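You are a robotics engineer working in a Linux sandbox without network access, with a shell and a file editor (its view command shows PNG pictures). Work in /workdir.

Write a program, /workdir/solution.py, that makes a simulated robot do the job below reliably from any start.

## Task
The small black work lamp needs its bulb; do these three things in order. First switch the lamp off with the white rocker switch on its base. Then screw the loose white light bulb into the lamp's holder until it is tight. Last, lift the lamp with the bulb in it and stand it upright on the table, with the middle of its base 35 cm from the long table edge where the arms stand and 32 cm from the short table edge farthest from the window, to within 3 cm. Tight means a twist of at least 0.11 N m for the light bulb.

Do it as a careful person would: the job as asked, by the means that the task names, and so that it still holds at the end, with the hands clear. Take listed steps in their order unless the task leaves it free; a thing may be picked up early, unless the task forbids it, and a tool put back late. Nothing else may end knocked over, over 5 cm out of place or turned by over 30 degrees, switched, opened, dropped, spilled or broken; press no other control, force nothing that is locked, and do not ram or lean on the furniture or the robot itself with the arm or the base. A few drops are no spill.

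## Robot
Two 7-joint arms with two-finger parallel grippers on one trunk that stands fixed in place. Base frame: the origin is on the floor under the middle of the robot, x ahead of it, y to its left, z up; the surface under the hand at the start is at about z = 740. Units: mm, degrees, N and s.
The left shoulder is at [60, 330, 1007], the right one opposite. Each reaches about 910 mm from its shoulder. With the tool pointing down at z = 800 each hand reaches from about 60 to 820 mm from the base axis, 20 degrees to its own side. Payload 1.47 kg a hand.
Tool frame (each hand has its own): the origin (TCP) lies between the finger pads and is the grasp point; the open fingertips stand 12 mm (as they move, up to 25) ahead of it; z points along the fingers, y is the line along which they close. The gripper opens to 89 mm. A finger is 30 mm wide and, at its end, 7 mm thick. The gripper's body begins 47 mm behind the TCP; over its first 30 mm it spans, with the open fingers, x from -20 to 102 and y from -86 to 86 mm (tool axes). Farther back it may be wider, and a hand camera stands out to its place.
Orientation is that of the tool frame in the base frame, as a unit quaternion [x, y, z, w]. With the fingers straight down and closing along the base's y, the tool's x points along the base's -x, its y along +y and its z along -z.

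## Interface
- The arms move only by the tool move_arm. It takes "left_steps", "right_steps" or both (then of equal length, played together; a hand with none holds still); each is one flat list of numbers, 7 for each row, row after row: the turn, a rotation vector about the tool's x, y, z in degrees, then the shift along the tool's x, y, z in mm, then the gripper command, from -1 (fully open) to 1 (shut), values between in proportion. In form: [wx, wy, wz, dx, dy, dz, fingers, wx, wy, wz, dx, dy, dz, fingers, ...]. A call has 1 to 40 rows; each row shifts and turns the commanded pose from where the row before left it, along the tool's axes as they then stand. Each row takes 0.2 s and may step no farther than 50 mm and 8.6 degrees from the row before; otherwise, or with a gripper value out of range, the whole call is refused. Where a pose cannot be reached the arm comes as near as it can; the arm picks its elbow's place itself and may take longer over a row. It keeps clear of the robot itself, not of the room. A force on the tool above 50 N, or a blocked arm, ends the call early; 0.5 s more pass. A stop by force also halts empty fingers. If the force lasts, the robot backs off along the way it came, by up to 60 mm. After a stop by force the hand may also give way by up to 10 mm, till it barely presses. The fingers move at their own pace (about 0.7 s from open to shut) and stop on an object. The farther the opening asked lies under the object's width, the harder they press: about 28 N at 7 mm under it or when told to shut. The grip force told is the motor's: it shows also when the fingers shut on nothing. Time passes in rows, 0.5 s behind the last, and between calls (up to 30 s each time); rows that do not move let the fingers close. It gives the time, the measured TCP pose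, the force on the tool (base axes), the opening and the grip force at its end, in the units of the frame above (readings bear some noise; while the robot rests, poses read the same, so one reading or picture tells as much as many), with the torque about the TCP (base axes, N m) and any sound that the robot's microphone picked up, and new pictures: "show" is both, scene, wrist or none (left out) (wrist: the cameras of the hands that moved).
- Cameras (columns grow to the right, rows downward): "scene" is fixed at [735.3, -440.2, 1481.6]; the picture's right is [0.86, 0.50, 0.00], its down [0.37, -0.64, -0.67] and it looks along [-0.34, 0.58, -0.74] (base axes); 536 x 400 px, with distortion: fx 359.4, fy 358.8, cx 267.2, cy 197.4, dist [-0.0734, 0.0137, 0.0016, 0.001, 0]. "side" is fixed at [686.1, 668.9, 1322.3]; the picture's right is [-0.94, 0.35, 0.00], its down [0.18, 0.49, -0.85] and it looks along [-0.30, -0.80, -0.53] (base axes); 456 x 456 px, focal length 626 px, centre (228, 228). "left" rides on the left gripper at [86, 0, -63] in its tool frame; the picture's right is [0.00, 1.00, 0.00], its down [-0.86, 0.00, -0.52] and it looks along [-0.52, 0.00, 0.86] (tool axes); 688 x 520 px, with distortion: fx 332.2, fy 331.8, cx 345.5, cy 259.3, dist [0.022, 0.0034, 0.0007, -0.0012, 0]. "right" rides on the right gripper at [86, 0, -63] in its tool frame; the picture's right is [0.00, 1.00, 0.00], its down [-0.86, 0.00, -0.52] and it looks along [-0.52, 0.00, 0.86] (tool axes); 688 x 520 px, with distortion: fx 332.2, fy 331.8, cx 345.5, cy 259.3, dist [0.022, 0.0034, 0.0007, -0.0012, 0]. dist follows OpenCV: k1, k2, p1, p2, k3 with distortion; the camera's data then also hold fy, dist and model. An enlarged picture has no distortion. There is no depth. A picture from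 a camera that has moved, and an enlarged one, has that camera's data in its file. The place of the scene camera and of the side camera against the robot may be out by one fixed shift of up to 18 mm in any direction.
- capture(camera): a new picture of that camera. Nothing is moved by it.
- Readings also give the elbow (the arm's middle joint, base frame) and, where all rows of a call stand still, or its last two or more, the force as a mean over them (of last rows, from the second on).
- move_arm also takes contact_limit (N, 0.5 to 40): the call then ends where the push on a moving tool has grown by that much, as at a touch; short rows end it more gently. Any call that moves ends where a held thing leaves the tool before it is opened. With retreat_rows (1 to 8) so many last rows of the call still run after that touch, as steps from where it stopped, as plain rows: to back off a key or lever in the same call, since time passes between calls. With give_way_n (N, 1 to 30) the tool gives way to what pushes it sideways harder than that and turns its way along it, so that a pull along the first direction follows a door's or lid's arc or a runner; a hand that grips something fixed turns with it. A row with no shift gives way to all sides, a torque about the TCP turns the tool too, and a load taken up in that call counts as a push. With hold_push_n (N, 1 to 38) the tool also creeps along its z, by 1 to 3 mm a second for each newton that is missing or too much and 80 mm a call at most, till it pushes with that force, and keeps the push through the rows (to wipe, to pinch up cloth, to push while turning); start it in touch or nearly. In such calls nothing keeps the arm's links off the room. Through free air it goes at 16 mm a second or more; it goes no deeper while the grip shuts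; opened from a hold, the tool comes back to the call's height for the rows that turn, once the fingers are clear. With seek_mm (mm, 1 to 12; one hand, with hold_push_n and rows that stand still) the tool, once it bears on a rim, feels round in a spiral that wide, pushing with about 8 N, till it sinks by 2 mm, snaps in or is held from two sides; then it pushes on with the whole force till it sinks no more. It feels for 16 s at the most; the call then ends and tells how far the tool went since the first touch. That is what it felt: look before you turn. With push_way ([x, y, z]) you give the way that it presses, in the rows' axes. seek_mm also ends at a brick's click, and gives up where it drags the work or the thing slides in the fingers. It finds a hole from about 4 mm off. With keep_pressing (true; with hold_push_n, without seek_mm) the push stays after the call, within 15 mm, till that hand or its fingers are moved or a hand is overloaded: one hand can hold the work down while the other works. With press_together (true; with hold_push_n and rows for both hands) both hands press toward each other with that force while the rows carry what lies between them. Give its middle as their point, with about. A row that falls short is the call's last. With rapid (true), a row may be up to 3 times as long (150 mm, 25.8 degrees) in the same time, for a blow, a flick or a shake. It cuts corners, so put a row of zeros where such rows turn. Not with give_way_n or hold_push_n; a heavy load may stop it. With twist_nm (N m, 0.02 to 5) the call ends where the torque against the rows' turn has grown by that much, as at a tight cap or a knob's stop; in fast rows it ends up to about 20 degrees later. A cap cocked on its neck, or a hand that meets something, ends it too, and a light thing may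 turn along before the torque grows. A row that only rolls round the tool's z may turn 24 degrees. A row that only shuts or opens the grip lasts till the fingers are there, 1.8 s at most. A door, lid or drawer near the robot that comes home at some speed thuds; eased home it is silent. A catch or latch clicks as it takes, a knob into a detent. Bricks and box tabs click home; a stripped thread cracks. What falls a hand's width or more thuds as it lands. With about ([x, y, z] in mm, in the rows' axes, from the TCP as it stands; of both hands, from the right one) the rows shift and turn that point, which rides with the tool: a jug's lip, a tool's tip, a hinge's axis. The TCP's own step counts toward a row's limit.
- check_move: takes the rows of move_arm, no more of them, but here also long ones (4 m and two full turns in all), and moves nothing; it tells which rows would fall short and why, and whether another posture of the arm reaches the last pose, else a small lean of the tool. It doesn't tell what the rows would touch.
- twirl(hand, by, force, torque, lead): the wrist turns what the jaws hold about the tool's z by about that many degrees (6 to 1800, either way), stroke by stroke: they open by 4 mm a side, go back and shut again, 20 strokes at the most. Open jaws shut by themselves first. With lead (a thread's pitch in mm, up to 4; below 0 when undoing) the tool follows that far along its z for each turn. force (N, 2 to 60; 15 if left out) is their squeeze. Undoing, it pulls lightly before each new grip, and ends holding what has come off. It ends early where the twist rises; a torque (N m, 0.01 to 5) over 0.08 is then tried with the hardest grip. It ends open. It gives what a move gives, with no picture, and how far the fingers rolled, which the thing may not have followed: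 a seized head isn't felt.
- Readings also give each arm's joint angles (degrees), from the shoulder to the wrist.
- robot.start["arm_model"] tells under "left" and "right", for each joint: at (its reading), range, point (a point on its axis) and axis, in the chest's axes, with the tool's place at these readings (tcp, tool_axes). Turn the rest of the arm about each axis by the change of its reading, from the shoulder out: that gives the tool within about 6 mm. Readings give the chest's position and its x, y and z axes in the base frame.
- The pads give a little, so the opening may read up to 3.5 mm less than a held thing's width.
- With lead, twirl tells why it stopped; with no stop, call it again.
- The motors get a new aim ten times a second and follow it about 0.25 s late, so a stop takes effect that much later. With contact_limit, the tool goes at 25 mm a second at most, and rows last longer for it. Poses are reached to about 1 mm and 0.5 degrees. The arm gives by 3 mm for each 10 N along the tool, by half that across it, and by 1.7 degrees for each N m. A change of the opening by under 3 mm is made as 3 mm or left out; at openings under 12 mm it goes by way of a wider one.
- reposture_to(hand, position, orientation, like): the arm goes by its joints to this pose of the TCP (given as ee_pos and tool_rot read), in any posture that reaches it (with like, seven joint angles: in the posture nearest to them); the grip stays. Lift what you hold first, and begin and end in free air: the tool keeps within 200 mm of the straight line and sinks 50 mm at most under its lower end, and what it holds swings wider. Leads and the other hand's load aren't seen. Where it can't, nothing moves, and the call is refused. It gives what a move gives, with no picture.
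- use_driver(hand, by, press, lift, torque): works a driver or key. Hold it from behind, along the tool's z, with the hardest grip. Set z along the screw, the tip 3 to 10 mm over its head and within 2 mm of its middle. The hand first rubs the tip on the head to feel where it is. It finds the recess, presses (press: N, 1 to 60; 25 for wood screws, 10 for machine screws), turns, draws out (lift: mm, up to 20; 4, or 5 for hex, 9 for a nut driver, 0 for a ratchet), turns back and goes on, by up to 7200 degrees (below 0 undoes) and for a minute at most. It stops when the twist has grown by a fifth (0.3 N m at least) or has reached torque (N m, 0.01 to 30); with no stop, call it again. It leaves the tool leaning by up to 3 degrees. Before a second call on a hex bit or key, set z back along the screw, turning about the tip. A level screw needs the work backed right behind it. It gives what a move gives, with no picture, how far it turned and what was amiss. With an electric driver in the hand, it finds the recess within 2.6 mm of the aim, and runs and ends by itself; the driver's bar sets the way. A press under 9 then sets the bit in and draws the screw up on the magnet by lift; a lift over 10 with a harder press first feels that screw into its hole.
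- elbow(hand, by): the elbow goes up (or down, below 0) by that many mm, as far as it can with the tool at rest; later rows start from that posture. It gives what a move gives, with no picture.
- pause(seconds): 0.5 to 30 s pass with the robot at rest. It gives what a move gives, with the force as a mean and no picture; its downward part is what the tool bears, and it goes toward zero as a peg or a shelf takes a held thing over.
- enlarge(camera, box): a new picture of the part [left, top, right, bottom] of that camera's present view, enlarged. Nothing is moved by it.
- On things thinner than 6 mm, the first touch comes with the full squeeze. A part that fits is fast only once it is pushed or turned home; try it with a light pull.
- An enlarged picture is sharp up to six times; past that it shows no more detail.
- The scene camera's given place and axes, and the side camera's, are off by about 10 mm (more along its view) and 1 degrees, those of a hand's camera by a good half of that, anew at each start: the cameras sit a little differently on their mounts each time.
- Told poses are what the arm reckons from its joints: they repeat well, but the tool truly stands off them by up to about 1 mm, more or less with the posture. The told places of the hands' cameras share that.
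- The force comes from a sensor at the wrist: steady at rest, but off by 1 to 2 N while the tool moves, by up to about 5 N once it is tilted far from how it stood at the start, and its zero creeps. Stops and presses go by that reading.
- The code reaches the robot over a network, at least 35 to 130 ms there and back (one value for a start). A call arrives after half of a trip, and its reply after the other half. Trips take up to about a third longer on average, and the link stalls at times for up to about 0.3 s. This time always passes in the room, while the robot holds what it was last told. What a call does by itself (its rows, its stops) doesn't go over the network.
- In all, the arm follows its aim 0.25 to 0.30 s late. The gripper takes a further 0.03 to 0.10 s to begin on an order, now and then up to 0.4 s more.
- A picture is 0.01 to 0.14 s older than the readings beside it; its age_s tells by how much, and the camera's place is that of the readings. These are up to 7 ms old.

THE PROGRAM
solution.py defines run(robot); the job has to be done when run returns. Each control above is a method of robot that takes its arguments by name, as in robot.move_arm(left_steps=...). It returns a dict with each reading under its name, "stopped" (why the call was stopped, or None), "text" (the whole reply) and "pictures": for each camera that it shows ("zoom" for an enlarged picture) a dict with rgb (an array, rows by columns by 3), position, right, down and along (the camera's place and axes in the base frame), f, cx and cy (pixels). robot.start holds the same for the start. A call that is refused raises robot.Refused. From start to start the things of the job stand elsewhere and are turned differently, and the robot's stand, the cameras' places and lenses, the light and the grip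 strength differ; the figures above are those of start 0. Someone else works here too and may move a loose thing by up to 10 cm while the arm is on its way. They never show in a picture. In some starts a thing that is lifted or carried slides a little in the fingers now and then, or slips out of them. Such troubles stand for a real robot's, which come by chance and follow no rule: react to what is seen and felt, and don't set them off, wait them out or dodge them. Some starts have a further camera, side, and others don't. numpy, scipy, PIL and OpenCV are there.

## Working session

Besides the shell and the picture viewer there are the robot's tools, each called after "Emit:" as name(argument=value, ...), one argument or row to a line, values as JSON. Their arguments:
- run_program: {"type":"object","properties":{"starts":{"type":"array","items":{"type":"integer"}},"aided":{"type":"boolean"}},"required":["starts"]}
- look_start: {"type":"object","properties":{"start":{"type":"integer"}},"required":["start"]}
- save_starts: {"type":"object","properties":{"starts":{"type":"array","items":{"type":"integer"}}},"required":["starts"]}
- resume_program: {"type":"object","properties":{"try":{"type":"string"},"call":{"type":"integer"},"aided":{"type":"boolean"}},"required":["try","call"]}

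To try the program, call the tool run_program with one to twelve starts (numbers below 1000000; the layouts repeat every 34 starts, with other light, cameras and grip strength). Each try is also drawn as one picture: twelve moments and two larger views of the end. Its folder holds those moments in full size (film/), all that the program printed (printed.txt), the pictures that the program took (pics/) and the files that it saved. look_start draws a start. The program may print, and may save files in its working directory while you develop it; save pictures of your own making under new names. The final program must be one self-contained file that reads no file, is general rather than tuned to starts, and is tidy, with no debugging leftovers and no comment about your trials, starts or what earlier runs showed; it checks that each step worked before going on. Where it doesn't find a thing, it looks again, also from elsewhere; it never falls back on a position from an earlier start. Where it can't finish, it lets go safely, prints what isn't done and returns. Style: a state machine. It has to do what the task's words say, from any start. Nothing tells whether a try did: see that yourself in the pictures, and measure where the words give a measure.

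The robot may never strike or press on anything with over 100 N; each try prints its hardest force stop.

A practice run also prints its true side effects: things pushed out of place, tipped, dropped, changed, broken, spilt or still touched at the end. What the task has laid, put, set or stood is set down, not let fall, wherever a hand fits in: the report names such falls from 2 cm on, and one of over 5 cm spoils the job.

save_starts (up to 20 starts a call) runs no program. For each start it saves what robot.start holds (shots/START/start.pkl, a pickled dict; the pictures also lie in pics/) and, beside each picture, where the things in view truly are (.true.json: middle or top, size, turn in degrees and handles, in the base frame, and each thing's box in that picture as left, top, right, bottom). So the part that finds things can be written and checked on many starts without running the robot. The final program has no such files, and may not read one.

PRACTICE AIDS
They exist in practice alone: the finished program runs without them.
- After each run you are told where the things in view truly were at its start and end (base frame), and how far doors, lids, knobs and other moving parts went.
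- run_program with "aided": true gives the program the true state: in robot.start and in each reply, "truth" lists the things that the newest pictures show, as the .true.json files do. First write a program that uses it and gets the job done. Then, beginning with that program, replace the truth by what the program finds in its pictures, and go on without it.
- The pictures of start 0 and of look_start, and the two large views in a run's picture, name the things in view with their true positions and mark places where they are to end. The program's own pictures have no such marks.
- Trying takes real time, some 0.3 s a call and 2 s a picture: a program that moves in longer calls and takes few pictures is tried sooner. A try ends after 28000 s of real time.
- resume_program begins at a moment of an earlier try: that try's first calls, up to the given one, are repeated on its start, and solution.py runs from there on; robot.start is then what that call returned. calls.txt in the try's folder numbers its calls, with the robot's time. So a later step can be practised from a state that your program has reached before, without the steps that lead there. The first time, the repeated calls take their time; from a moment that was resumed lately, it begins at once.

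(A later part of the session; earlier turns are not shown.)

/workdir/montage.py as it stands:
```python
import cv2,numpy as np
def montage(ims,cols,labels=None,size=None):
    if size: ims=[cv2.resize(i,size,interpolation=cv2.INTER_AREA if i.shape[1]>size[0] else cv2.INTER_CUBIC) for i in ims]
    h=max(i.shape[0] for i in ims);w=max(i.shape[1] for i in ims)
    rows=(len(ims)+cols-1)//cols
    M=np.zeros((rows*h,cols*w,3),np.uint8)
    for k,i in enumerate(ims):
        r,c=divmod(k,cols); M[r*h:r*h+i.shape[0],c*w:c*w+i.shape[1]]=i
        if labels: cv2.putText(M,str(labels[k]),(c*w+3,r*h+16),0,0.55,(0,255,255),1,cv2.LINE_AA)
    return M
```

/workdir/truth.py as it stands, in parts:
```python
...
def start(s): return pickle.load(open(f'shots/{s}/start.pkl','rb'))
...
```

View /workdir/v/a.png

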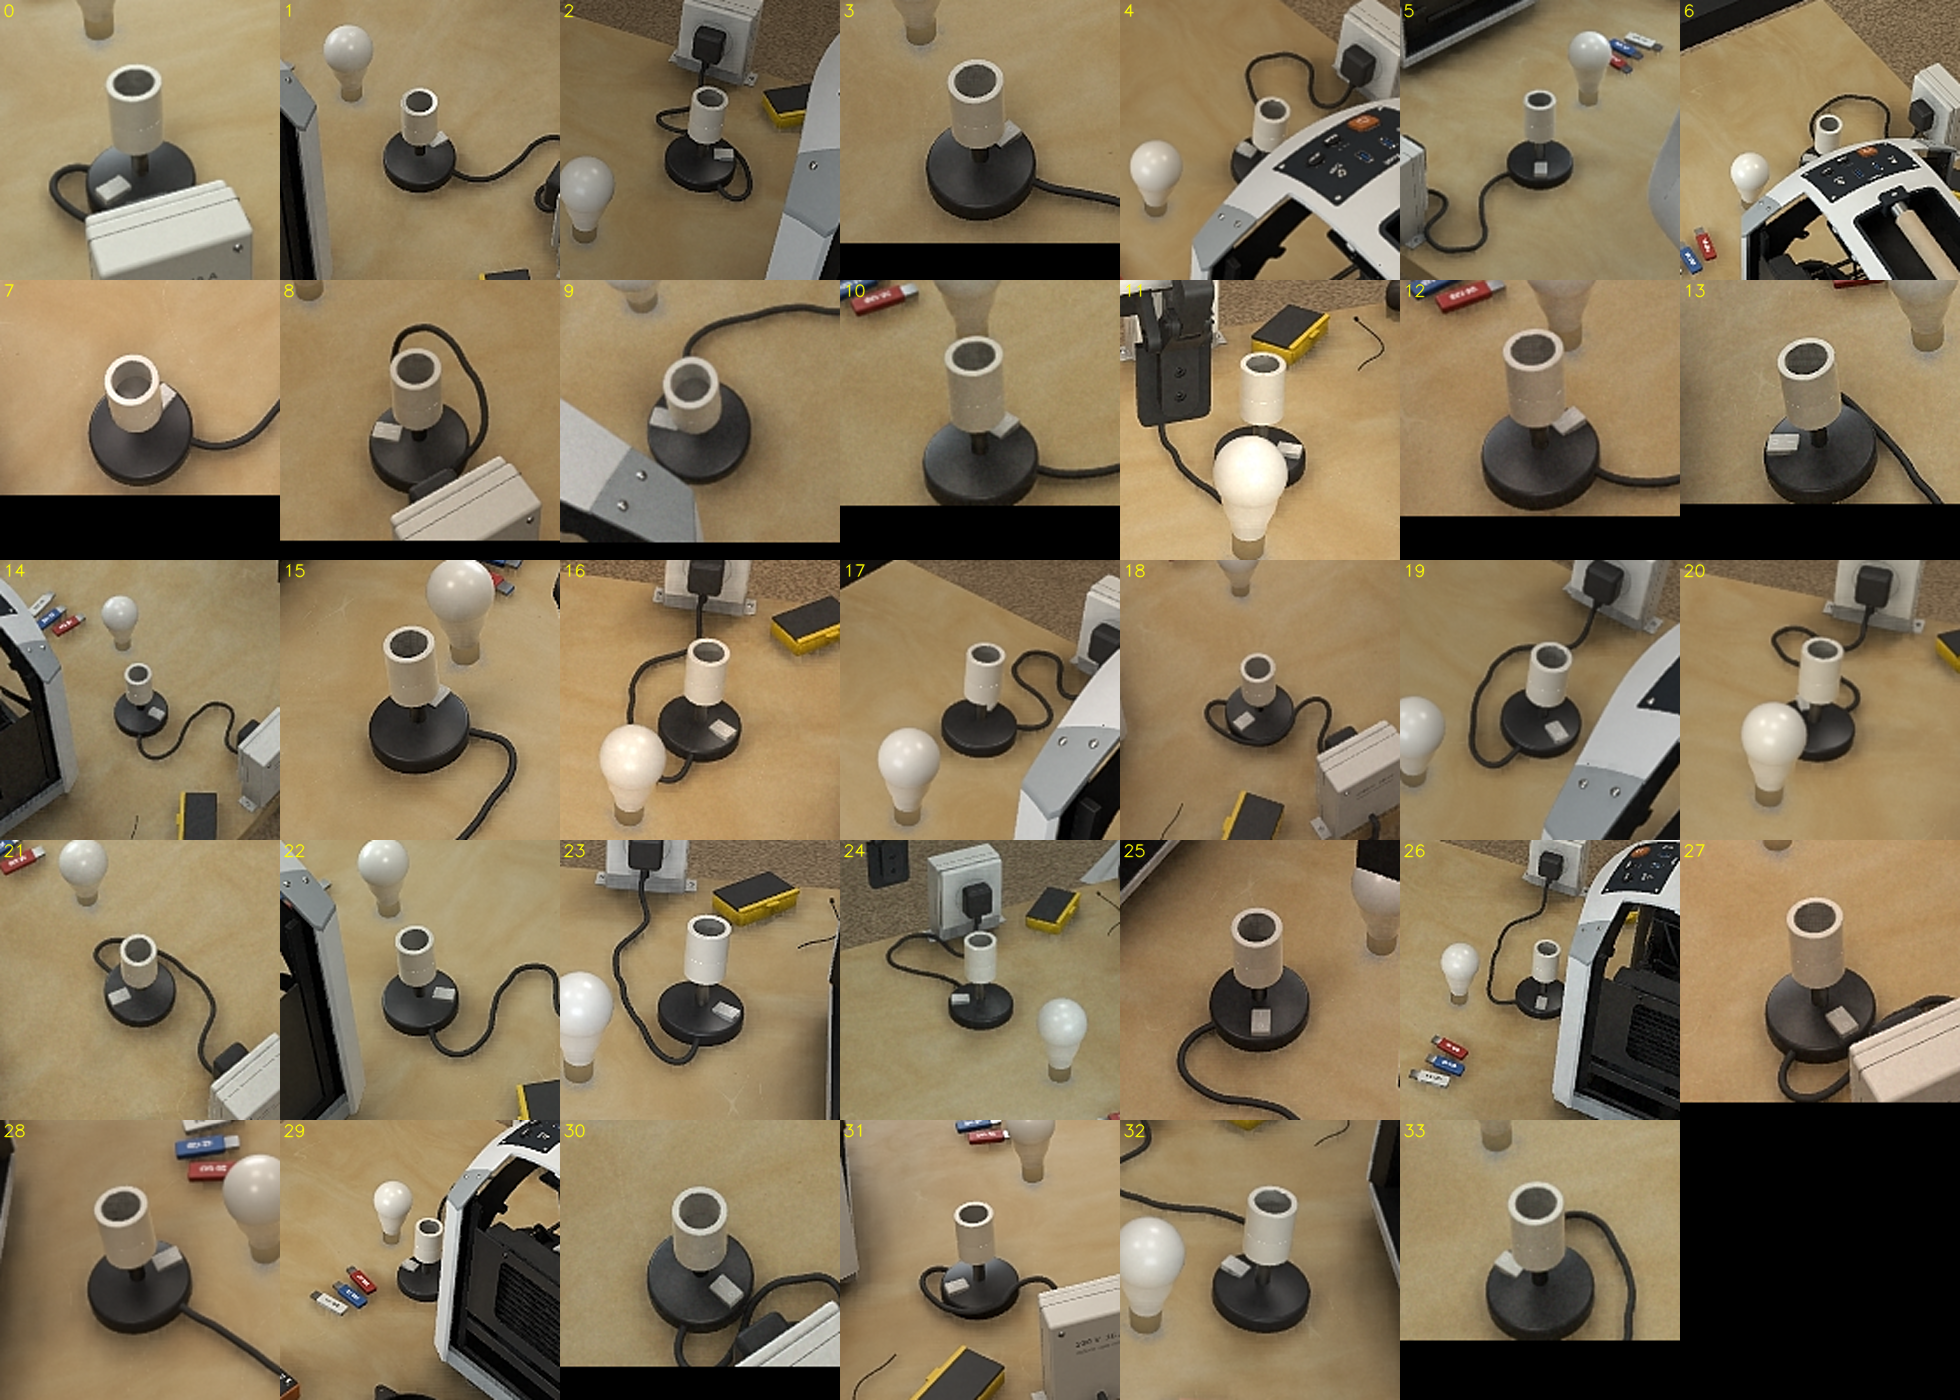

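```bash
cd /workdir; cat > lib0.py <<'E'
import numpy as np, cv2, pickle
from scipy.spatial.transform import Rotation as Rot
np.set_printoptions(precision=2,suppress=True,linewidth=200)
def unit(v):
    v=np.asarray(v,float); return v/np.linalg.norm(v)
def frame(z,xhint):
    z=unit(z); x=unit(np.asarray(xhint,float)-z*np.dot(xhint,z)); return np.column_stack([x,np.cross(z,x),z])
def Rz(a): return Rot.from_euler('z',a,degrees=True).as_matrix()
def Ry(a): return Rot.from_euler('y',a,degrees=True).as_matrix()
def Rx(a): return Rot.from_euler('x',a,degrees=True).as_matrix()
DOWN=frame([0,0,-1],[-1,0,0])
class Hand:
    def __init__(s,bot,name): s.b=bot;s.n=name;s.g=-1.
    @property
    def p(s): return np.array(s.b.last[s.n+'_ee_pos'],float)
    @property
    def R(s): return Rot.from_quat(s.b.last[s.n+'_tool_rot']).as_matrix()
    def rows(s,p,R=None,g=None,step=40,turn=8,frm=None):
        p0,R0=frm or (s.p,s.R)
        R=R0 if R is None else R
        if g is not None: s.g=g
        w=Rot.from_matrix(R0.T@R).as_rotvec(degrees=True); d=np.asarray(p,float)-p0
        n=int(max(1,np.ceil(np.linalg.norm(d)/step),np.ceil(np.linalg.norm(w)/turn)))
        out=[]
        for k in range(n):
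            Rk=R0@Rot.from_rotvec(w*k/n,degrees=True).as_matrix()
            out.append([*(w/n),*(Rk.T@d/n),s.g])
        return out
    def play(s,rows,**kw):
        while rows:
            r=s.b.call('move_arm',**{s.n+'_steps':[float(x) for q in rows[:40] for x in q]},**kw); rows=rows[40:]
            if r['stopped']: break
        return r
    def go(s,p,R=None,g=None,step=40,turn=8,**kw):
        r=s.play(s.rows(p,R,g,step,turn),**kw)
        print('   goal',np.array(p,float),'err',s.p-p, 'ang',None if R is None else round(np.degrees(Rot.from_matrix(s.R.T@R).magnitude()),2))
        return r
    def grip(s,g,**kw):
        s.g=g; return s.play([[0,0,0,0,0,0,g]],**kw)
    def check(s,p,R):
        r=s.b.robot.check_move(**{s.n+'_steps':[float(x) for q in s.rows(p,R) for x in q]}); print('CHECK',np.array(p),r['text'][:600]); return r
class Bot:
    def __init__(s,robot):
        s.robot=robot; s.last=dict(robot.start); s.L=Hand(s,'left'); s.Rh=Hand(s,'right'); s.pics=[]; s.verbose=False
    def call(s,name,**kw):
        r=getattr(s.robot,name)(**kw)
        s.last.update({k:v for k,v in r.items() if k!='pictures'})
        if s.verbose: print(name,r['text'])
        else:
            h='left' if 'left_steps' in kw or kw.get('hand')=='left' else 'right'
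            if name not in('capture','enlarge'):
                print(name,h,{k:v for k,v in kw.items() if 'steps' not in k},'t',r.get('clock'),r.get(h+'_ee_pos'),'F',r.get(h+'_force'),'T',r.get(h+'_ft_torque'),'w',r.get(h+'_width'),r.get(h+'_gripper_force'),'q',r.get(h+'_joint angles'),'STOP' if r['stopped'] else '',r['stopped'] or '',{k:v for k,v in r.items() if not k.startswith(('left_','right_','chest')) and k not in('text','pictures','clock','stopped','truth')})
        for c,p in r.get('pictures',{}).items():
            s.pics.append(dict(p,cam=c,src=kw.get('camera',c),truth=r.get('truth'),state={k:v for k,v in s.last.items() if k.startswith(('left_','right_'))}))
        return r
    def save(s): pickle.dump(s.pics,open('pics.pkl','wb'))
def truth(r):
    t=r['truth']
    if isinstance(t,dict): t=t.get('things',t)
    return {x['name']:x for x in t}
def project(pic,P):
    d=np.asarray(P,float)-pic['position']; z=d@pic['along']
    return np.array([pic['cx']+pic['f']*(d@pic['right'])/z,pic['cy']+pic['f']*(d@pic['down'])/z])
E
cat > exp1.py <<'E'
def run(robot):
    b=Bot(robot); R=b.Rh; L=b.L
    print(type(robot.start['truth']), str(robot.start['truth'])[:300])
    T=truth(robot.start); lamp=np.array(T['work lamp']['centre']); bulb=np.array(T['light bulb']['centre'])
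    def shot(c,P,half=70):
        p=b.call('capture',camera=c)['pictures'][c]; u=project(p,P)
        b.call('enlarge',camera=c,box=[int(u[0]-half),int(u[1]-half),int(u[0]+half),int(u[1]+half)])
    b.verbose=True
    L.go([330,330,1100],DOWN)
    R.go([lamp[0]-20,lamp[1]-20,960],DOWN)
    shot('right',lamp)
    b.verbose=False
    R.go([lamp[0]+40,lamp[1],900],DOWN@Ry(20))
    shot('right',lamp+[0,0,20],110)
    R.go([bulb[0]-100,bulb[1],950],DOWN)
    H=frame([1,0,-0.1],[0,0,1])
    R.go([400,-150,950],DOWN)
    R.check([400,-150,900],H)
    R.go([400,-150,950],frame([0.5,0.5,-0.7],[-1,-1,0]))
    shot('right',bulb)
    b.call('capture',camera='side')
    b.save()
E
cat lib0.py exp1.py > solution.py
```

```text
(no output)
```

Emit:
run_program(
  starts=[0],
  aided=true,
)

```text
start 0: the program ran to its end; ended at 11 s after 14 calls; force stops 0; side effects: none; picture: runs/003_start0/film.png
truly, at the start (base frame, mm): lamp switch middle [586.0, 141.0, 758.0], turned to 10.0 degrees (shut -10.0, open 10.0); work lamp middle [564.0, 130.0, 790.0], turned 112.0 degrees; table corner top [580.0, -70.0, 740.0], turned -90.0 degrees; light bulb middle [550.0, -50.0, 792.0], turned -90.0 degrees; lamp plug middle [580.0, 234.0, 806.0], turned 0.0 degrees; memory stick middle [577.0, -140.0, 744.0], turned -10.0 degrees; memory stick middle [585.0, -171.0, 744.0], turned -1.0 degrees; memory stick middle [577.0, -201.0, 744.0], turned 8.0 degrees; fan speed button middle [767.0, -64.0, 1073.0], slid to -0.0 (shut 0.0, open 2.0); reset button middle [772.0, -87.0, 1074.0], slid to -0.0 (shut 0.0, open 2.0); power button middle [771.0, -33.0, 1073.0], slid to -0.0 (shut 0.0, open 2.0); lamp cord middle [570.0, 170.0, 749.0]; tester switch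 middle [612.0, -355.0, 771.0], turned to -10.0 degrees (shut -10.0, open 10.0)
truly, at the end (base frame, mm): lamp switch middle [586.0, 141.0, 758.0], turned to 10.0 degrees (shut -10.0, open 10.0); work lamp middle [564.0, 130.0, 790.0], turned 112.0 degrees; table corner top [580.0, -70.0, 740.0], turned -90.0 degrees; light bulb middle [550.0, -50.0, 792.0], turned -90.0 degrees; memory stick middle [577.0, -140.0, 744.0], turned -10.0 degrees; memory stick middle [577.0, -201.0, 744.0], turned 8.0 degrees; memory stick middle [585.0, -171.0, 744.0], turned -1.0 degrees; tester switch middle [612.0, -355.0, 771.0], turned to -10.0 degrees (shut -10.0, open 10.0); speed dial middle [614.0, -404.0, 777.0], turned to 0.0 degrees (shut 0.0, open 270.0); fan tester middle [625.0, -402.0, 758.0], turned -90.0 degrees; fan speed button middle [767.0, -64.0, 1073.0], slid to -0.0 (shut 0.0, open 2.0); reset button middle [772.0, -87.0, 1074.0], slid to -0.0 (shut 0.0, open 2.0); lamp plug middle [580.0, 234.0, 806.0], turned 0.0 degrees; power button middle [771.0, -33.0, 1073.0], slid to -0.0 (shut 0.0, open 2.0); lamp cord middle [570.0, 170.0, 749.0]; block battery middle [625.0, -452.0, 753.0], turned -90.0 degrees
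truly, parts that move: lamp switch turns from -10 (shut) to 10 (open) degrees: 10 at the start, 10 to 10 on the way, 10 at the end; fan speed button slides from 0 (shut) to 2 (open) mm: -0 at the start, -0 to -0 on the way, -0 at the end; reset button slides from 0 (shut) to 2 (open) mm: -0 at the start, -0 to -0 on the way, -0 at the end; power button slides from 0 (shut) to 2 (open) mm: -0 at the start, -0 to -0 on the way, -0 at the end; tester switch turns from -10 (shut) to 10 (open) degrees: -10 at the start, -10 to -10 on the way, -10 at the end; bit case lid turns from 0 (shut) to 150 (open) degrees: -0 at the start, -0 to -0 on the way, -0 at the end; speed dial turns from 0 (shut) to 270 (open) degrees: 0 at the start, 0 to 0 on the way, 0 at the end
s z of: [90.0, -360.0]
chest position: [0.2, -0.1, 1007.1]
chest axes: [[1.0, 0.0, 0.0], [0.0, 1.0, 0.0], [0.0, 0.0, 1.0]]
   goal [ 330.  330. 1100.] err [-0.5  0.1 -0.3] ang 0.11
move_arm clock: 3.5
left_ee_pos: [330.0, 330.0, 1100.0]
left_tool_rot: [0.0, 1.0, 0.0, 0.001]
left_force: [0.4, 0.0, -0.1]
left_ft_torque: [0.01, 0.05, 0.0]
left_width: 88.7
left_gripper_force: 0.0
left_joint angles: [41.1, -46.2, -24.4, 128.5, -17.5, 94.7, -157.8]
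left_elbow: [-60.0, 464.1, 1243.9]
right_ee_pos: [544.3, 110.5, 961.0]
right_tool_rot: [0.001, 1.0, -0.001, 0.0]
right_force: [0.2, 0.4, 0.4]
right_ft_torque: [-0.05, 0.02, 0.0]
right_width: 88.7
right_gripper_force: 0.5
right_joint angles: [50.0, 40.6, -13.3, 61.0, 8.7, 79.4, -141.7]
right_elbow: [216.9, -162.0, 1196.0]
right joints allow a turn about the tool's z of: [330.0, -40.0]
chest position: [0.2, -0.1, 1007.1]
chest axes: [[1.0, 0.0, 0.0], [0.0, 1.0, 0.0], [0.0, 0.0, 1.0]]
   goal [544. 110. 960.] err [0.3 0.5 1. ] ang 0.16
capture taken
enlarge 3.69 times; it has an f, cx and cy of its own
move_arm right {} t 4.9 [565.8, 116.7, 937.4] F [0.4, -0.6, -0.5] T [0.07, 0.06, -0.04] w 88.7 0.1 q [41.2, 64.7, -8.2, 20.9, 12.0, 100.3, -141.1]   {'right hand out of reach, approached as far as the arm can': 'row 2 (row 2: the arm is stretched; short by 27.0 mm and 6.0 degrees)', "right joints allow a turn about the tool's z of": [320.0, -30.0]}
   goal [604. 130. 900.] err [-38.2 -13.3  37.4] ang 12.78
move_arm right {} t 7.3 [449.5, -49.7, 950.1] F [-0.1, -0.1, 0.3] T [0.02, -0.03, 0.0] w 88.7 0.0 q [45.9, 2.9, -10.4, 116.5, 0.7, 60.5, -144.8]   {"right joints allow a turn about the tool's z of": [320.0, -30.0]}
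   goal [450. -50. 950.] err [-0.5  0.3  0.1] ang 0.23
move_arm right {} t 8.7 [400.0, -150.0, 950.8] F [0.0, -0.3, 0.4] T [0.03, 0.0, -0.01] w 88.7 0.0 q [41.6, -15.7, -12.9, 135.6, -3.9, 59.7, -148.9]   {"right joints allow a turn about the tool's z of": [360.0, -30.0]}
   goal [ 400. -150.  950.] err [0.  0.  0.8] ang 0.23
CHECK [ 400 -150  900] right hand would fall short: row 18, 19, 20, 21, 22, 23 (row 18: joint 2, 6 at its end (1 is at the shoulder); short by 2.0 mm and 4.0 degrees; another posture of the arm reaches the last pose)
move_arm right {} t 11.1 [400.0, -149.8, 950.3] F [-0.4, -1.6, 0.2] T [0.15, -0.02, 0.08] w 88.7 0.0 q [55.7, -42.0, -47.9, 169.2, -45.7, 4.8, -174.9]   {"right joints allow a turn about the tool's z of": [360.0, -20.0]}
   goal [ 400. -150.  950.] err [0.  0.2 0.3] ang 0.46
```

```bash
cd /workdir; ls -R runs/003_start0; cat runs/003_start0/calls.txt; head -30 runs/003_start0/printed.txt; python3 -c "
import cv2,glob
from montage import *
fs=sorted(glob.glob('runs/003_start0/pics/*.png'))
print(fs)
fs=[f for f in fs if '000_' not in f]
cv2.imwrite('v/a.png',montage([cv2.imread(f) for f in fs],3,[f.split('/')[-1] for f in fs]))
"
```

```text
runs/003_start0:
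calls.txt
film
film.png
pics
pics.pkl
printed.txt
solution.py

runs/003_start0/film:
00_0s.png
01_0s.png
02_5s.png
03_5s.png
04_5s.png
05_5s.png
06_11s.png
07_11s.png
08_11s.png
09_11s.png
10_11s.png
11_11s.png

runs/003_start0/pics:
000_left.json
000_left.png
000_right.json
000_right.png
000_scene.json
000_scene.png
000_side.json
000_side.png
003_right.json
003_right.png
004_zoom.json
004_zoom.png
006_right.json
006_right.png
007_zoom.json
007_zoom.png
014_right.json
014_right.png
015_zoom.json
015_zoom.png
016_side.json
016_side.png
1 1.2 s move_arm
2 3.5 s move_arm
3 3.5 s capture
4 3.6 s enlarge
5 4.9 s move_arm
6 5.0 s capture
7 5.0 s enlarge
8 7.3 s move_arm
9 8.7 s move_arm
10 8.7 s check_move
11 11.1 s move_arm
12 11.2 s capture
13 11.2 s enlarge
14 11.3 s capture
<class 'list'> [{'name': 'lamp switch', 'centre': [586.0, 141.0, 758.0], 'handles': [[586.0, 141.0, 761.0]], 'moves': 'turns', 'axis': [0.37, -0.93, 0.0], 'pivot': [586.0, 141.0, 757.0], 'now': 10.0, 'shut_open': [-10.0, 10.0]}, {'name': 'work lamp', 'centre': [564.0, 130.0, 790.0], 'size': [78.0, 78.0, 101.0], 'y
move_arm clock: 1.2
left_ee_pos: [329.5, 330.1, 1099.7]
left_tool_rot: [0.0, 1.0, 0.0, 0.001]
left_force: [0.1, -0.5, -0.6]
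left_ft_torque: [0.07, 0.03, 0.0]
left_width: 88.7
left_gripper_force: 0.1
left_joint angles: [41.1, -46.3, -24.4, 128.6, -17.4, 94.7, -157.8]
left_elbow: [-61.1, 464.0, 1244.0]
right_ee_pos: [374.2, -117.3, 1067.6]
right_tool_rot: [0.001, 1.0, -0.001, 0.0]
right_force: [0.0, -0.2, -0.2]
right_ft_torque: [0.03, 0.0, 0.01]
right_width: 88.7
right_gripper_force: 0.1
right_joint angles: [55.0, -20.3, -17.3, 119.7, -6.0, 79.9, -140.1]
right_elbow: [41.3, -384.0, 1299.1]
left joints allow a turn about the tool's z of: [90.0, -360.0]
chest position: [0.2, -0.1, 1007.1]
chest axes: [[1.0, 0.0, 0.0], [0.0, 1.0, 0.0], [0.0, 0.0, 1.0]]
   goal [ 330.  330. 1100.] err [-0.5  0.1 -0.3] ang 0.11
move_arm clock: 3.5
left_ee_pos: [330.0, 330.0, 1100.0]
left_tool_rot: [0.0, 1.0, 0.0, 0.001]
left_force: [0.4, 0.0, -0.1]
left_ft_torque: [0.01, 0.05, 0.0]
left_width: 88.7
left_gripper_force: 0.0
left_joint angles: [41.1, -46.2, -24.4, 128.5, -17.5, 94.7, -157.8]
['runs/003_start0/pics/000_left.png', 'runs/003_start0/pics/000_right.png', 'runs/003_start0/pics/000_scene.png', 'runs/003_start0/pics/000_side.png', 'runs/003_start0/pics/003_right.png', 'runs/003_start0/pics/004_zoom.png', 'runs/003_start0/pics/006_right.png', 'runs/003_start0/pics/007_zoom.png', 'runs/003_start0/pics/014_right.png', 'runs/003_start0/pics/015_zoom.png', 'runs/003_start0/pics/016_side.png']
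```

View /workdir/v/a.png

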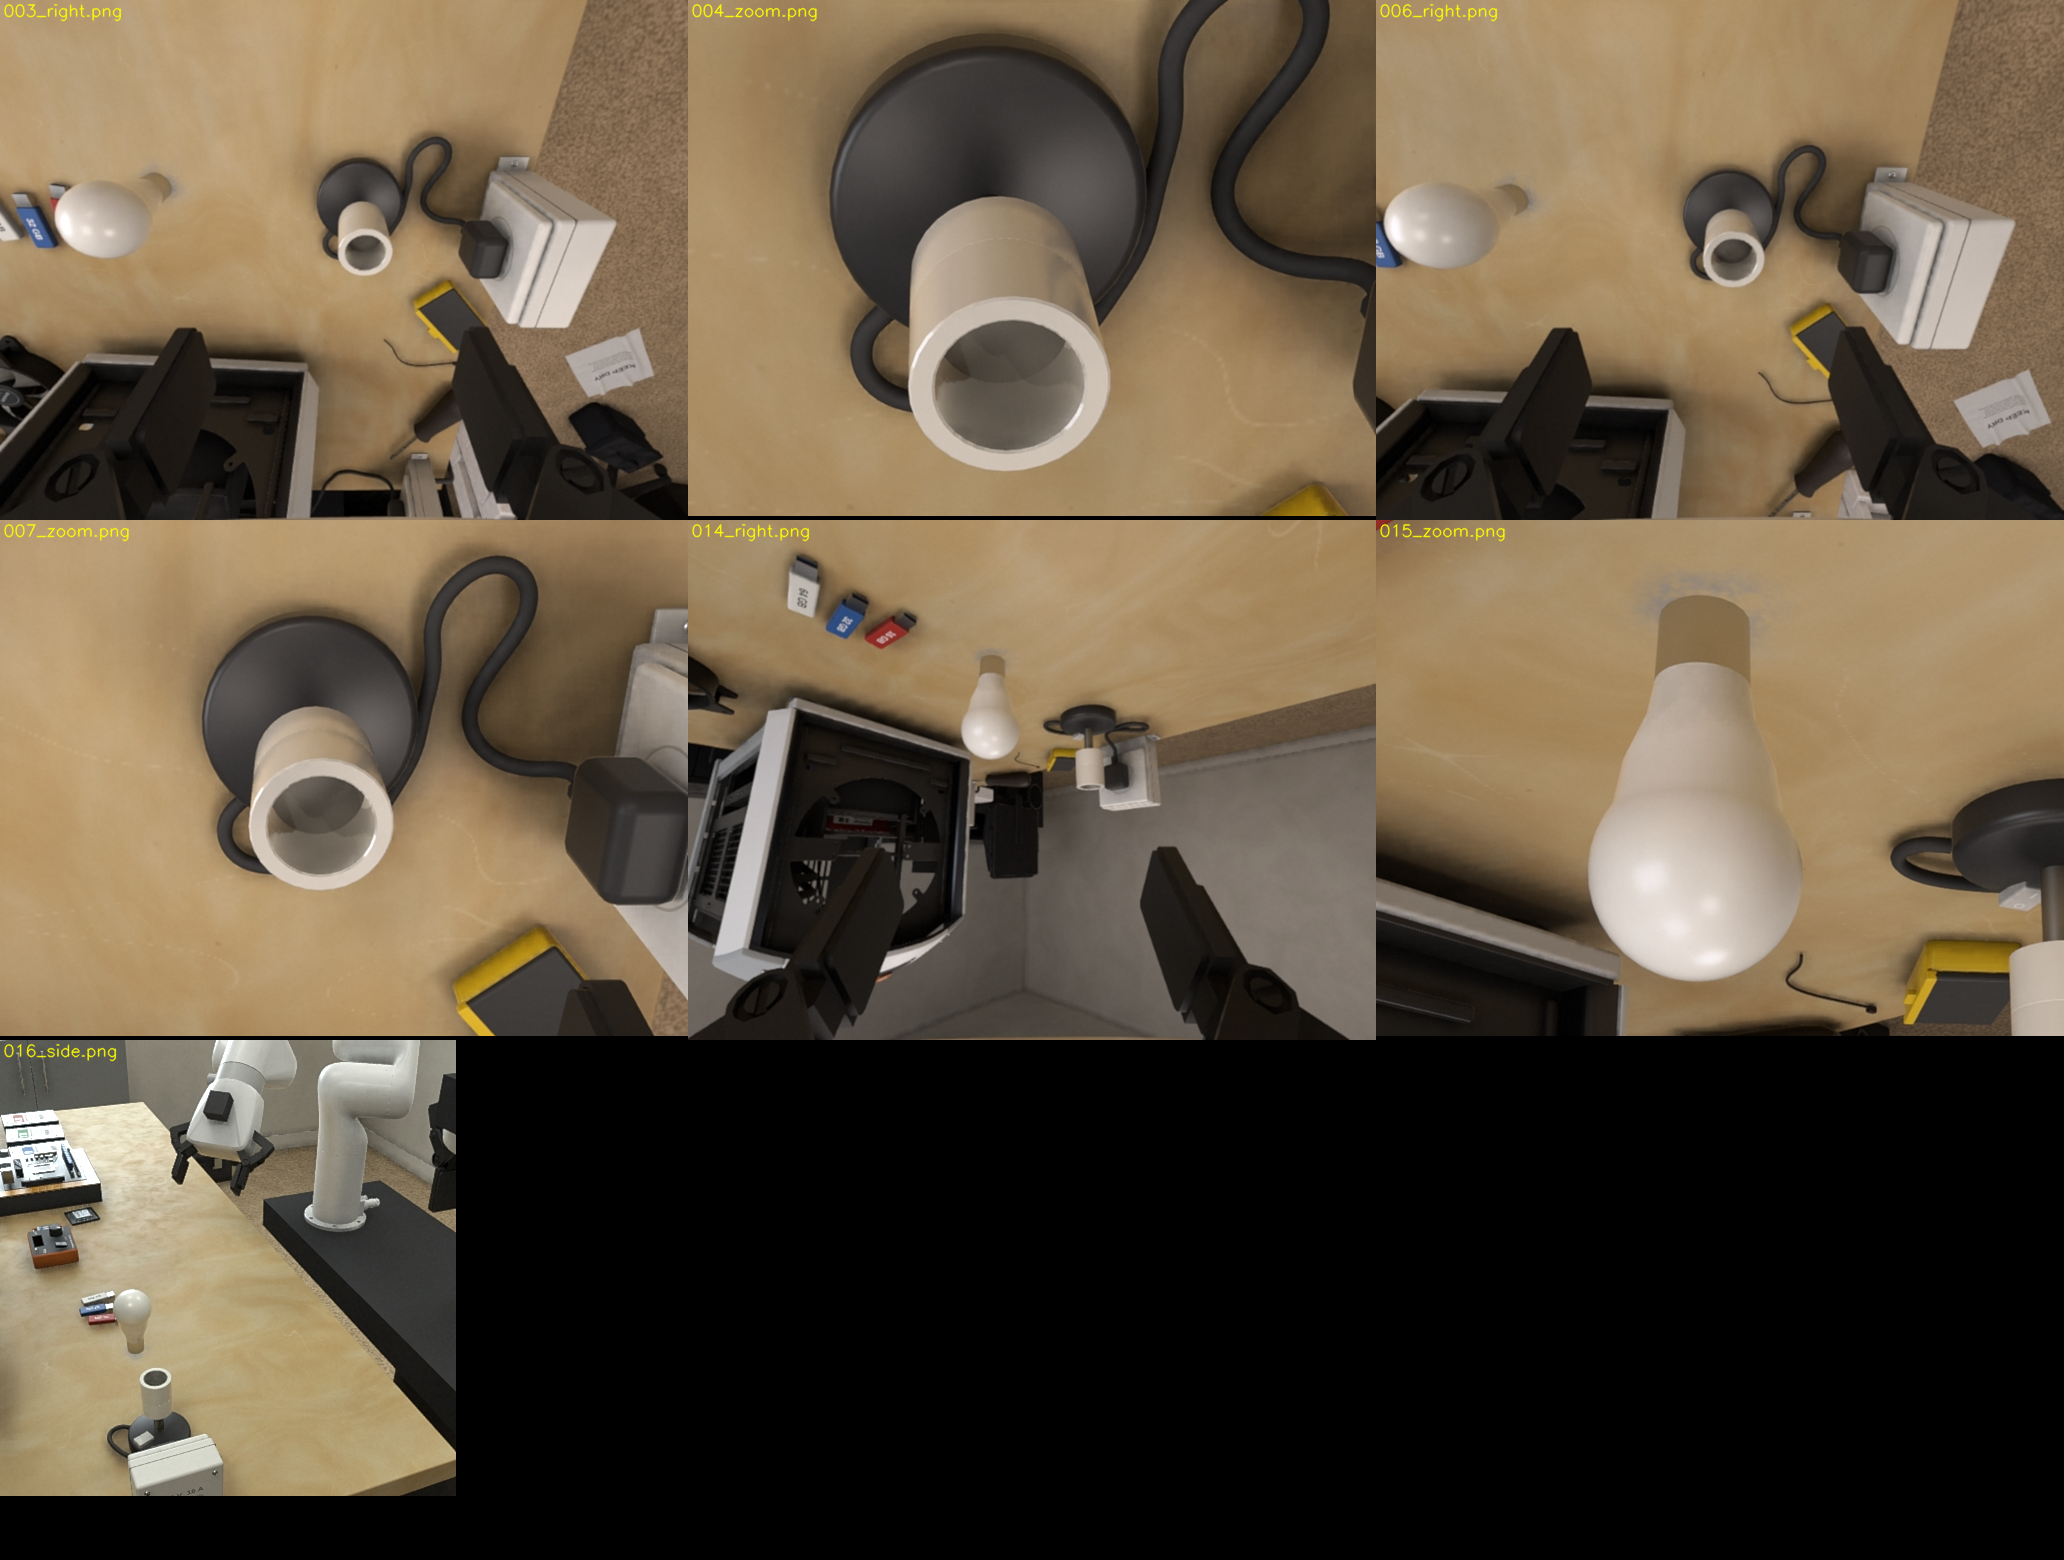

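```bash
cd /workdir; cat > exp2.py <<'E'
def run(robot):
    b=Bot(robot); R=b.Rh; L=b.L
    T=truth(robot.start); lamp=np.array(T['work lamp']['centre']); bulb=np.array(T['light bulb']['centre']); sw=np.array(T['lamp switch']['centre'])
    def shot(c,P,half=70):
        p=b.call('capture',camera=c)['pictures'][c]; u=project(p,P)
        b.call('enlarge',camera=c,box=[int(u[0]-half),int(u[1]-half),int(u[0]+half),int(u[1]+half)])
    L.go([300,380,1100],DOWN)
    rad=unit([*(sw-lamp)[:2],0]); tan=np.cross([0,0,1],rad)
    # side look
    Rs=frame(unit([0.35,0.7,-0.62]),[-0.35,-0.7,-1])
    R.go(lamp+[-60,-50,170],DOWN)
    shot('right',sw,45)
    Rp=frame(np.array([0,0,-1.])*np.cos(.14)-rad*np.sin(.14),rad)
    tip=np.array([*lamp[:2],775])+rad*43
    R.go(tip-Rp[:,2]*(24.5+110),Rp,g=1)
    R.grip(1)
    R.go(tip-Rp[:,2]*24.5,Rp,contact_limit=None) if False else R.go(tip-Rp[:,2]*24.5,Rp,step=25)
    shot('right',sw,45); shot('side',sw,50)
    for k in range(20):
        r=R.go(R.p+[0,0,-1],None,contact_limit=12)
        if r['stopped']: break
    print(r['text'])
    shot('right',sw,45); shot('side',sw,50)
    R.go(tip-Rp[:,2]*(24.5+110),Rp)
    R.go(lamp+[-60,-50,170],DOWN,g=-1)
    shot('right',sw,45)
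    R.go([bulb[0],bulb[1],920],DOWN)
    R.go([bulb[0],bulb[1],820],DOWN,step=25)
    shot('right',bulb,120)
    R.grip(1)
    shot('right',bulb,120)
    R.go([bulb[0],bulb[1],945],DOWN,step=25)
    R.go([lamp[0],lamp[1],945],DOWN)
    R.go([lamp[0],lamp[1],927],DOWN)
    shot('right',lamp+[0,0,50],60); shot('side',lamp+[0,0,50],60)
    r=R.go([lamp[0],lamp[1],890],DOWN,contact_limit=4,step=2)
    print(r['text'])
    shot('right',lamp+[0,0,50],60); shot('side',lamp+[0,0,50],60)
    b.save()
E
cat lib0.py exp2.py > solution.py
```

```text
(no output)
```

Emit:
run_program(
  starts=[3],
  aided=true,
)

```text
start 3: the program ran to its end; ended at 42 s after 58 calls; force stops 0; side effects: bulb is still touched; picture: runs/004_start3/film.png
truly, at the start (base frame, mm): lamp switch middle [577.0, 79.0, 758.0], turned to 10.0 degrees (shut -10.0, open 10.0); work lamp middle [599.0, 89.0, 790.0], turned -70.0 degrees; table corner top [630.0, -70.0, 740.0], turned -90.0 degrees; lamp plug middle [630.0, 234.0, 806.0], turned 0.0 degrees; light bulb middle [600.0, -50.0, 792.0], turned -90.0 degrees; lamp cord middle [557.0, 195.0, 746.0]; memory stick middle [627.0, -140.0, 744.0], turned -10.0 degrees; memory stick middle [635.0, -171.0, 744.0], turned -1.0 degrees; memory stick middle [627.0, -201.0, 744.0], turned 8.0 degrees; fan speed button middle [817.0, -64.0, 1073.0], slid to -0.0 (shut 0.0, open 2.0); reset button middle [822.0, -87.0, 1074.0], slid to -0.0 (shut 0.0, open 2.0); power button middle [821.0, -33.0, 1073.0], slid to -0.0 (shut 0.0, open 2.0)
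truly, at the end (base frame, mm): lamp switch middle [576.0, 79.0, 758.0], turned to -10.0 degrees (shut -10.0, open 10.0); work lamp middle [599.0, 89.0, 790.0], turned -70.0 degrees; table corner top [630.0, -70.0, 740.0], turned -90.0 degrees; light bulb middle [599.0, 90.0, 888.0], turned -90.0 degrees; lamp plug middle [630.0, 234.0, 806.0], turned 0.0 degrees; lamp cord middle [557.0, 195.0, 746.0]; bit case lid middle [749.0, 236.0, 759.0], turned to -0.0 degrees (shut 0.0, open 150.0); bit case middle [748.0, 236.0, 748.0], turned -50.0 degrees; memory stick middle [627.0, -140.0, 744.0], turned -10.0 degrees; power button middle [821.0, -33.0, 1073.0], slid to -0.0 (shut 0.0, open 2.0); cable tie middle [815.0, 211.0, 742.0], turned -90.0 degrees; fan speed button middle [817.0, -64.0, 1073.0], slid to -0.0 (shut 0.0, open 2.0); memory stick middle [635.0, -171.0, 744.0], turned -1.0 degrees; reset button middle [822.0, -87.0, 1074.0], slid to -0.0 (shut 0.0, open 2.0); memory stick middle [627.0, -201.0, 744.0], turned 8.0 degrees; screwdriver middle [955.0, 231.0, 754.0], turned 62.0 degrees
truly, parts that move: lamp switch turns from -10 (shut) to 10 (open) degrees: 10 at the start, -10 to 10 on the way, -10 at the end; fan speed button slides from 0 (shut) to 2 (open) mm: -0 at the start, -0 to -0 on the way, -0 at the end; reset button slides from 0 (shut) to 2 (open) mm: -0 at the start, -0 to -0 on the way, -0 at the end; power button slides from 0 (shut) to 2 (open) mm: -0 at the start, -0 to -0 on the way, -0 at the end; bit case lid turns from 0 (shut) to 150 (open) degrees: -0 at the start, -0 to -0 on the way, -0 at the end; tester switch turns from -10 (shut) to 10 (open) degrees: -10 at the start, -10 to -10 on the way, -10 at the end
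.1, 0.0] T [-0.01, -0.01, 0.01] w 54.0 28.6 q [36.8, 36.4, -11.7, 91.7, 8.1, 52.9, -157.5]   {"right joints allow a turn about the tool's z of": [360.0, -50.0]}
move_arm right {} t 36.2 [599.8, -50.4, 943.8] F [0.1, 0.3, -1.2] T [-0.05, 0.02, 0.01] w 54.0 28.5 q [35.6, 28.7, -10.8, 82.4, 5.5, 69.7, -155.8]   {"right joints allow a turn about the tool's z of": [360.0, -20.0]}
   goal [600. -50. 945.] err [-0.2 -0.4 -1.2] ang 0.28
move_arm right {} t 37.8 [598.4, 89.4, 946.1] F [-0.1, -0.1, -1.0] T [0.0, -0.03, 0.01] w 54.0 27.5 q [41.7, 49.4, -8.4, 48.1, 6.5, 82.6, -144.8]   {"right joints allow a turn about the tool's z of": [330.0, -30.0]}
   goal [599.  89. 945.] err [-0.6  0.4  1.1] ang 0.47
move_arm right {} t 38.6 [599.1, 89.9, 928.2] F [-0.1, 0.2, -0.4] T [-0.04, -0.02, 0.0] w 54.0 27.9 q [41.9, 49.6, -8.3, 50.5, 6.3, 80.2, -144.3]   {"right joints allow a turn about the tool's z of": [330.0, -30.0]}
   goal [599.  89. 927.] err [0.1 0.9 1.2] ang 0.28
move_arm right {'contact_limit': 4} t 41.4 [599.5, 89.0, 915.5] F [0.0, -0.3, -0.4] T [-0.08, 0.02, 0.0] w 54.0 27.6 q [41.9, 49.6, -8.1, 52.6, 6.1, 78.3, -144.4] STOP stopped in row 9 (right hand): the force on the tool changed by as much as was asked; the commanded pose now lies on the row's line, as far along as the tool got {"right joints allow a turn about the tool's z of": [330.0, -30.0], 'stopped in row 9 (right hand)': "the force on the tool changed by as much as was asked; the commanded pose now lies on the row's line, as far along as the tool got"}
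   goal [599.  89. 890.] err [ 0.5  0.  25.5] ang 0.41
clock: 41.4
left_ee_pos: [300.6, 379.6, 1099.5]
left_tool_rot: [0.0, 1.0, 0.0, 0.0]
left_force: [0.0, -0.3, 0.0]
left_ft_torque: [0.04, 0.0, -0.02]
left_width: 88.8
left_gripper_force: 0.0
left_joint angles: [43.0, -55.8, -28.2, 130.1, -23.5, 101.3, -158.6]
left_elbow: [-81.0, 495.8, 1210.1]
right_ee_pos: [599.5, 89.0, 915.5]
right_tool_rot: [0.003, 1.0, -0.002, 0.0]
right_force: [0.0, -0.3, -0.4]
right_ft_torque: [-0.08, 0.02, 0.0]
right_width: 54.0
right_gripper_force: 27.6
right_joint angles: [41.9, 49.6, -8.1, 52.6, 6.1, 78.3, -144.4]
right_elbow: [256.1, -164.0, 1156.9]
right joints allow a turn about the tool's z of: [330.0, -30.0]
chest position: [-0.2, 0.1, 1006.8]
chest axes: [[1.0, 0.0, 0.0], [0.0, 1.0, 0.0], [0.0, 0.0, 1.0]]
stopped in row 9 (right hand): the force on the tool changed by as much as was asked; the commanded pose now lies on the row's line, as far along as the tool got
```

```bash
cd /workdir; grep -v goal runs/004_start3/printed.txt | cut -c1-130 | sed -n 2,32p; grep -i -n "sound\|click" runs/004_start3/printed.txt | cut -c1-400;  cat > show.py <<'E'
import cv2,glob,sys
from montage import *
d=sys.argv[1]; pat=sys.argv[2] if len(sys.argv)>2 else 'zoom'; cols=int(sys.argv[3]) if len(sys.argv)>3 else 4; w=int(sys.argv[4]) if len(sys.argv)>4 else 400
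fs=sorted(glob.glob(glob.glob(f'runs/{d}*')[0]+f'/pics/*{pat}*.png'))
fs=[f for f in fs if '000_' not in f]
if len(sys.argv)>5: fs=eval('fs['+sys.argv[5]+']')
ims=[cv2.imread(f) for f in fs]
ims=[cv2.resize(i,None,fx=w/max(i.shape[:2]),fy=w/max(i.shape[:2]),interpolation=cv2.INTER_AREA) for i in ims]
cv2.imwrite('v/a.png',montage(ims,cols,[f.split('/')[-1][:-4] for f in fs]))
E
python3 show.py 004
```

```text
move_arm right {} t 4.7 [539.7, 39.7, 959.9] F [-0.3, 0.2, 0.2] T [-0.02, -0.05, 0.0] w 88.8 0.1 q [44.6, 27.4, -9.3, 81.6, 4.5, 7
move_arm right {} t 6.4 [542.0, 63.2, 907.7] F [-0.1, 0.1, -0.1] T [0.01, -0.02, -0.02] w 0.0 22.4 q [43.7, 26.7, -4.7, 93.3, -0.1
move_arm right {} t 7.2 [542.1, 63.0, 908.0] F [0.0, 0.1, 0.0] T [-0.02, 0.0, 0.0] w 0.0 23.2 q [43.8, 26.7, -4.7, 93.3, -0.1, 52.
move_arm right {} t 9.0 [557.1, 68.9, 799.4] F [0.0, 0.1, -0.1] T [-0.02, -0.01, 0.0] w 0.0 23.2 q [43.4, 38.4, -4.9, 93.6, 1.2, 4
move_arm right {'contact_limit': 12} t 10.1 [557.2, 69.0, 798.3] F [0.0, -0.1, 0.1] T [0.01, 0.0, 0.0] w 0.0 22.2 q [43.4, 38.4, -
move_arm right {'contact_limit': 12} t 11.0 [556.9, 69.1, 797.3] F [0.0, 0.0, 0.0] T [0.0, 0.0, 0.0] w 0.0 23.2 q [43.3, 38.5, -4.
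move_arm right {'contact_limit': 12} t 11.8 [557.2, 68.9, 796.3] F [0.0, 0.0, 0.0] T [0.0, -0.01, 0.0] w 0.0 22.5 q [43.3, 38.6, -
move_arm right {'contact_limit': 12} t 12.6 [557.0, 68.9, 795.2] F [0.0, 0.2, 0.1] T [-0.04, 0.0, 0.0] w 0.0 22.9 q [43.3, 38.7, -
move_arm right {'contact_limit': 12} t 13.4 [557.3, 69.3, 794.0] F [0.0, 0.2, 0.1] T [-0.03, 0.0, 0.0] w 0.0 22.3 q [43.3, 38.9, -
move_arm right {'contact_limit': 12} t 14.2 [557.5, 69.3, 793.0] F [0.0, 0.2, -0.1] T [-0.02, 0.0, 0.0] w 0.0 22.6 q [43.3, 39.0, 
move_arm right {'contact_limit': 12} t 15.1 [557.4, 69.3, 791.9] F [-0.1, -0.1, -0.1] T [0.01, -0.02, 0.0] w 0.0 23.1 q [43.2, 39.
move_arm right {'contact_limit': 12} t 15.9 [557.1, 69.1, 790.7] F [-0.1, 0.0, -0.1] T [0.0, -0.01, 0.0] w 0.0 22.5 q [43.2, 39.3,
move_arm right {'contact_limit': 12} t 16.7 [557.4, 69.1, 789.8] F [0.1, 0.0, 0.1] T [0.0, 0.01, 0.01] w 0.0 22.4 q [43.2, 39.4, -
move_arm right {'contact_limit': 12} t 17.5 [557.4, 69.4, 788.8] F [-0.1, 0.3, 0.0] T [-0.04, -0.02, 0.0] w 0.0 22.6 q [43.2, 39.5
move_arm right {'contact_limit': 12} t 18.3 [557.4, 69.2, 787.8] F [-0.3, 0.2, 0.1] T [-0.03, -0.04, 0.0] w 0.0 22.3 q [43.2, 39.6
move_arm right {'contact_limit': 12} t 19.2 [557.4, 69.2, 787.9] F [-0.1, 0.2, 0.1] T [-0.03, -0.01, 0.0] w 0.0 22.8 q [43.2, 39.6
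move_arm right {'contact_limit': 12} t 20.0 [557.7, 69.8, 785.4] F [-0.1, 0.0, 0.0] T [0.0, 0.0, 0.0] w 0.0 22.9 q [43.1, 40.0, -4
move_arm right {'contact_limit': 12} t 20.8 [558.0, 70.0, 785.2] F [0.0, 0.1, 0.8] T [-0.03, 0.02, 0.0] w 0.0 21.9 q [43.1, 40.0, 
move_arm right {'contact_limit': 12} t 21.6 [557.6, 69.7, 785.1] F [0.4, 0.6, 1.8] T [0.01, -0.03, 0.01] w 0.0 21.7 q [43.1, 39.9,
move_arm right {'contact_limit': 12} t 22.4 [557.5, 69.6, 785.1] F [-1.4, -1.0, 4.1] T [-0.01, -0.02, 0.0] w 0.0 21.6 q [43.1, 39.
move_arm right {'contact_limit': 12} t 23.2 [557.5, 69.6, 785.0] F [-2.1, -1.7, 5.6] T [-0.03, 0.0, 0.0] w 0.0 21.2 q [43.1, 39.9,
move_arm right {'contact_limit': 12} t 24.1 [557.5, 69.6, 784.9] F [-3.0, -2.4, 7.2] T [-0.02, -0.01, 0.0] w 0.0 22.0 q [43.1, 39.
move_arm right {'contact_limit': 12} t 24.9 [557.5, 69.6, 784.9] F [-3.8, -3.0, 8.7] T [-0.04, 0.0, 0.0] w 0.0 21.0 q [43.1, 39.9,
move_arm right {'contact_limit': 12} t 25.7 [557.3, 69.7, 784.5] F [-4.4, -3.3, 9.5] T [-0.06, 0.01, -0.01] w 0.0 22.2 q [43.1, 39
clock: 25.7
left_ee_pos: [300.4, 379.3, 1099.7]
left_tool_rot: [0.0, 1.0, 0.0, 0.0]
left_force: [0.0, 0.3, -0.1]
left_ft_torque: [-0.04, 0.01, -0.01]
left_width: 88.8
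left_gripper_force: 0.0
```

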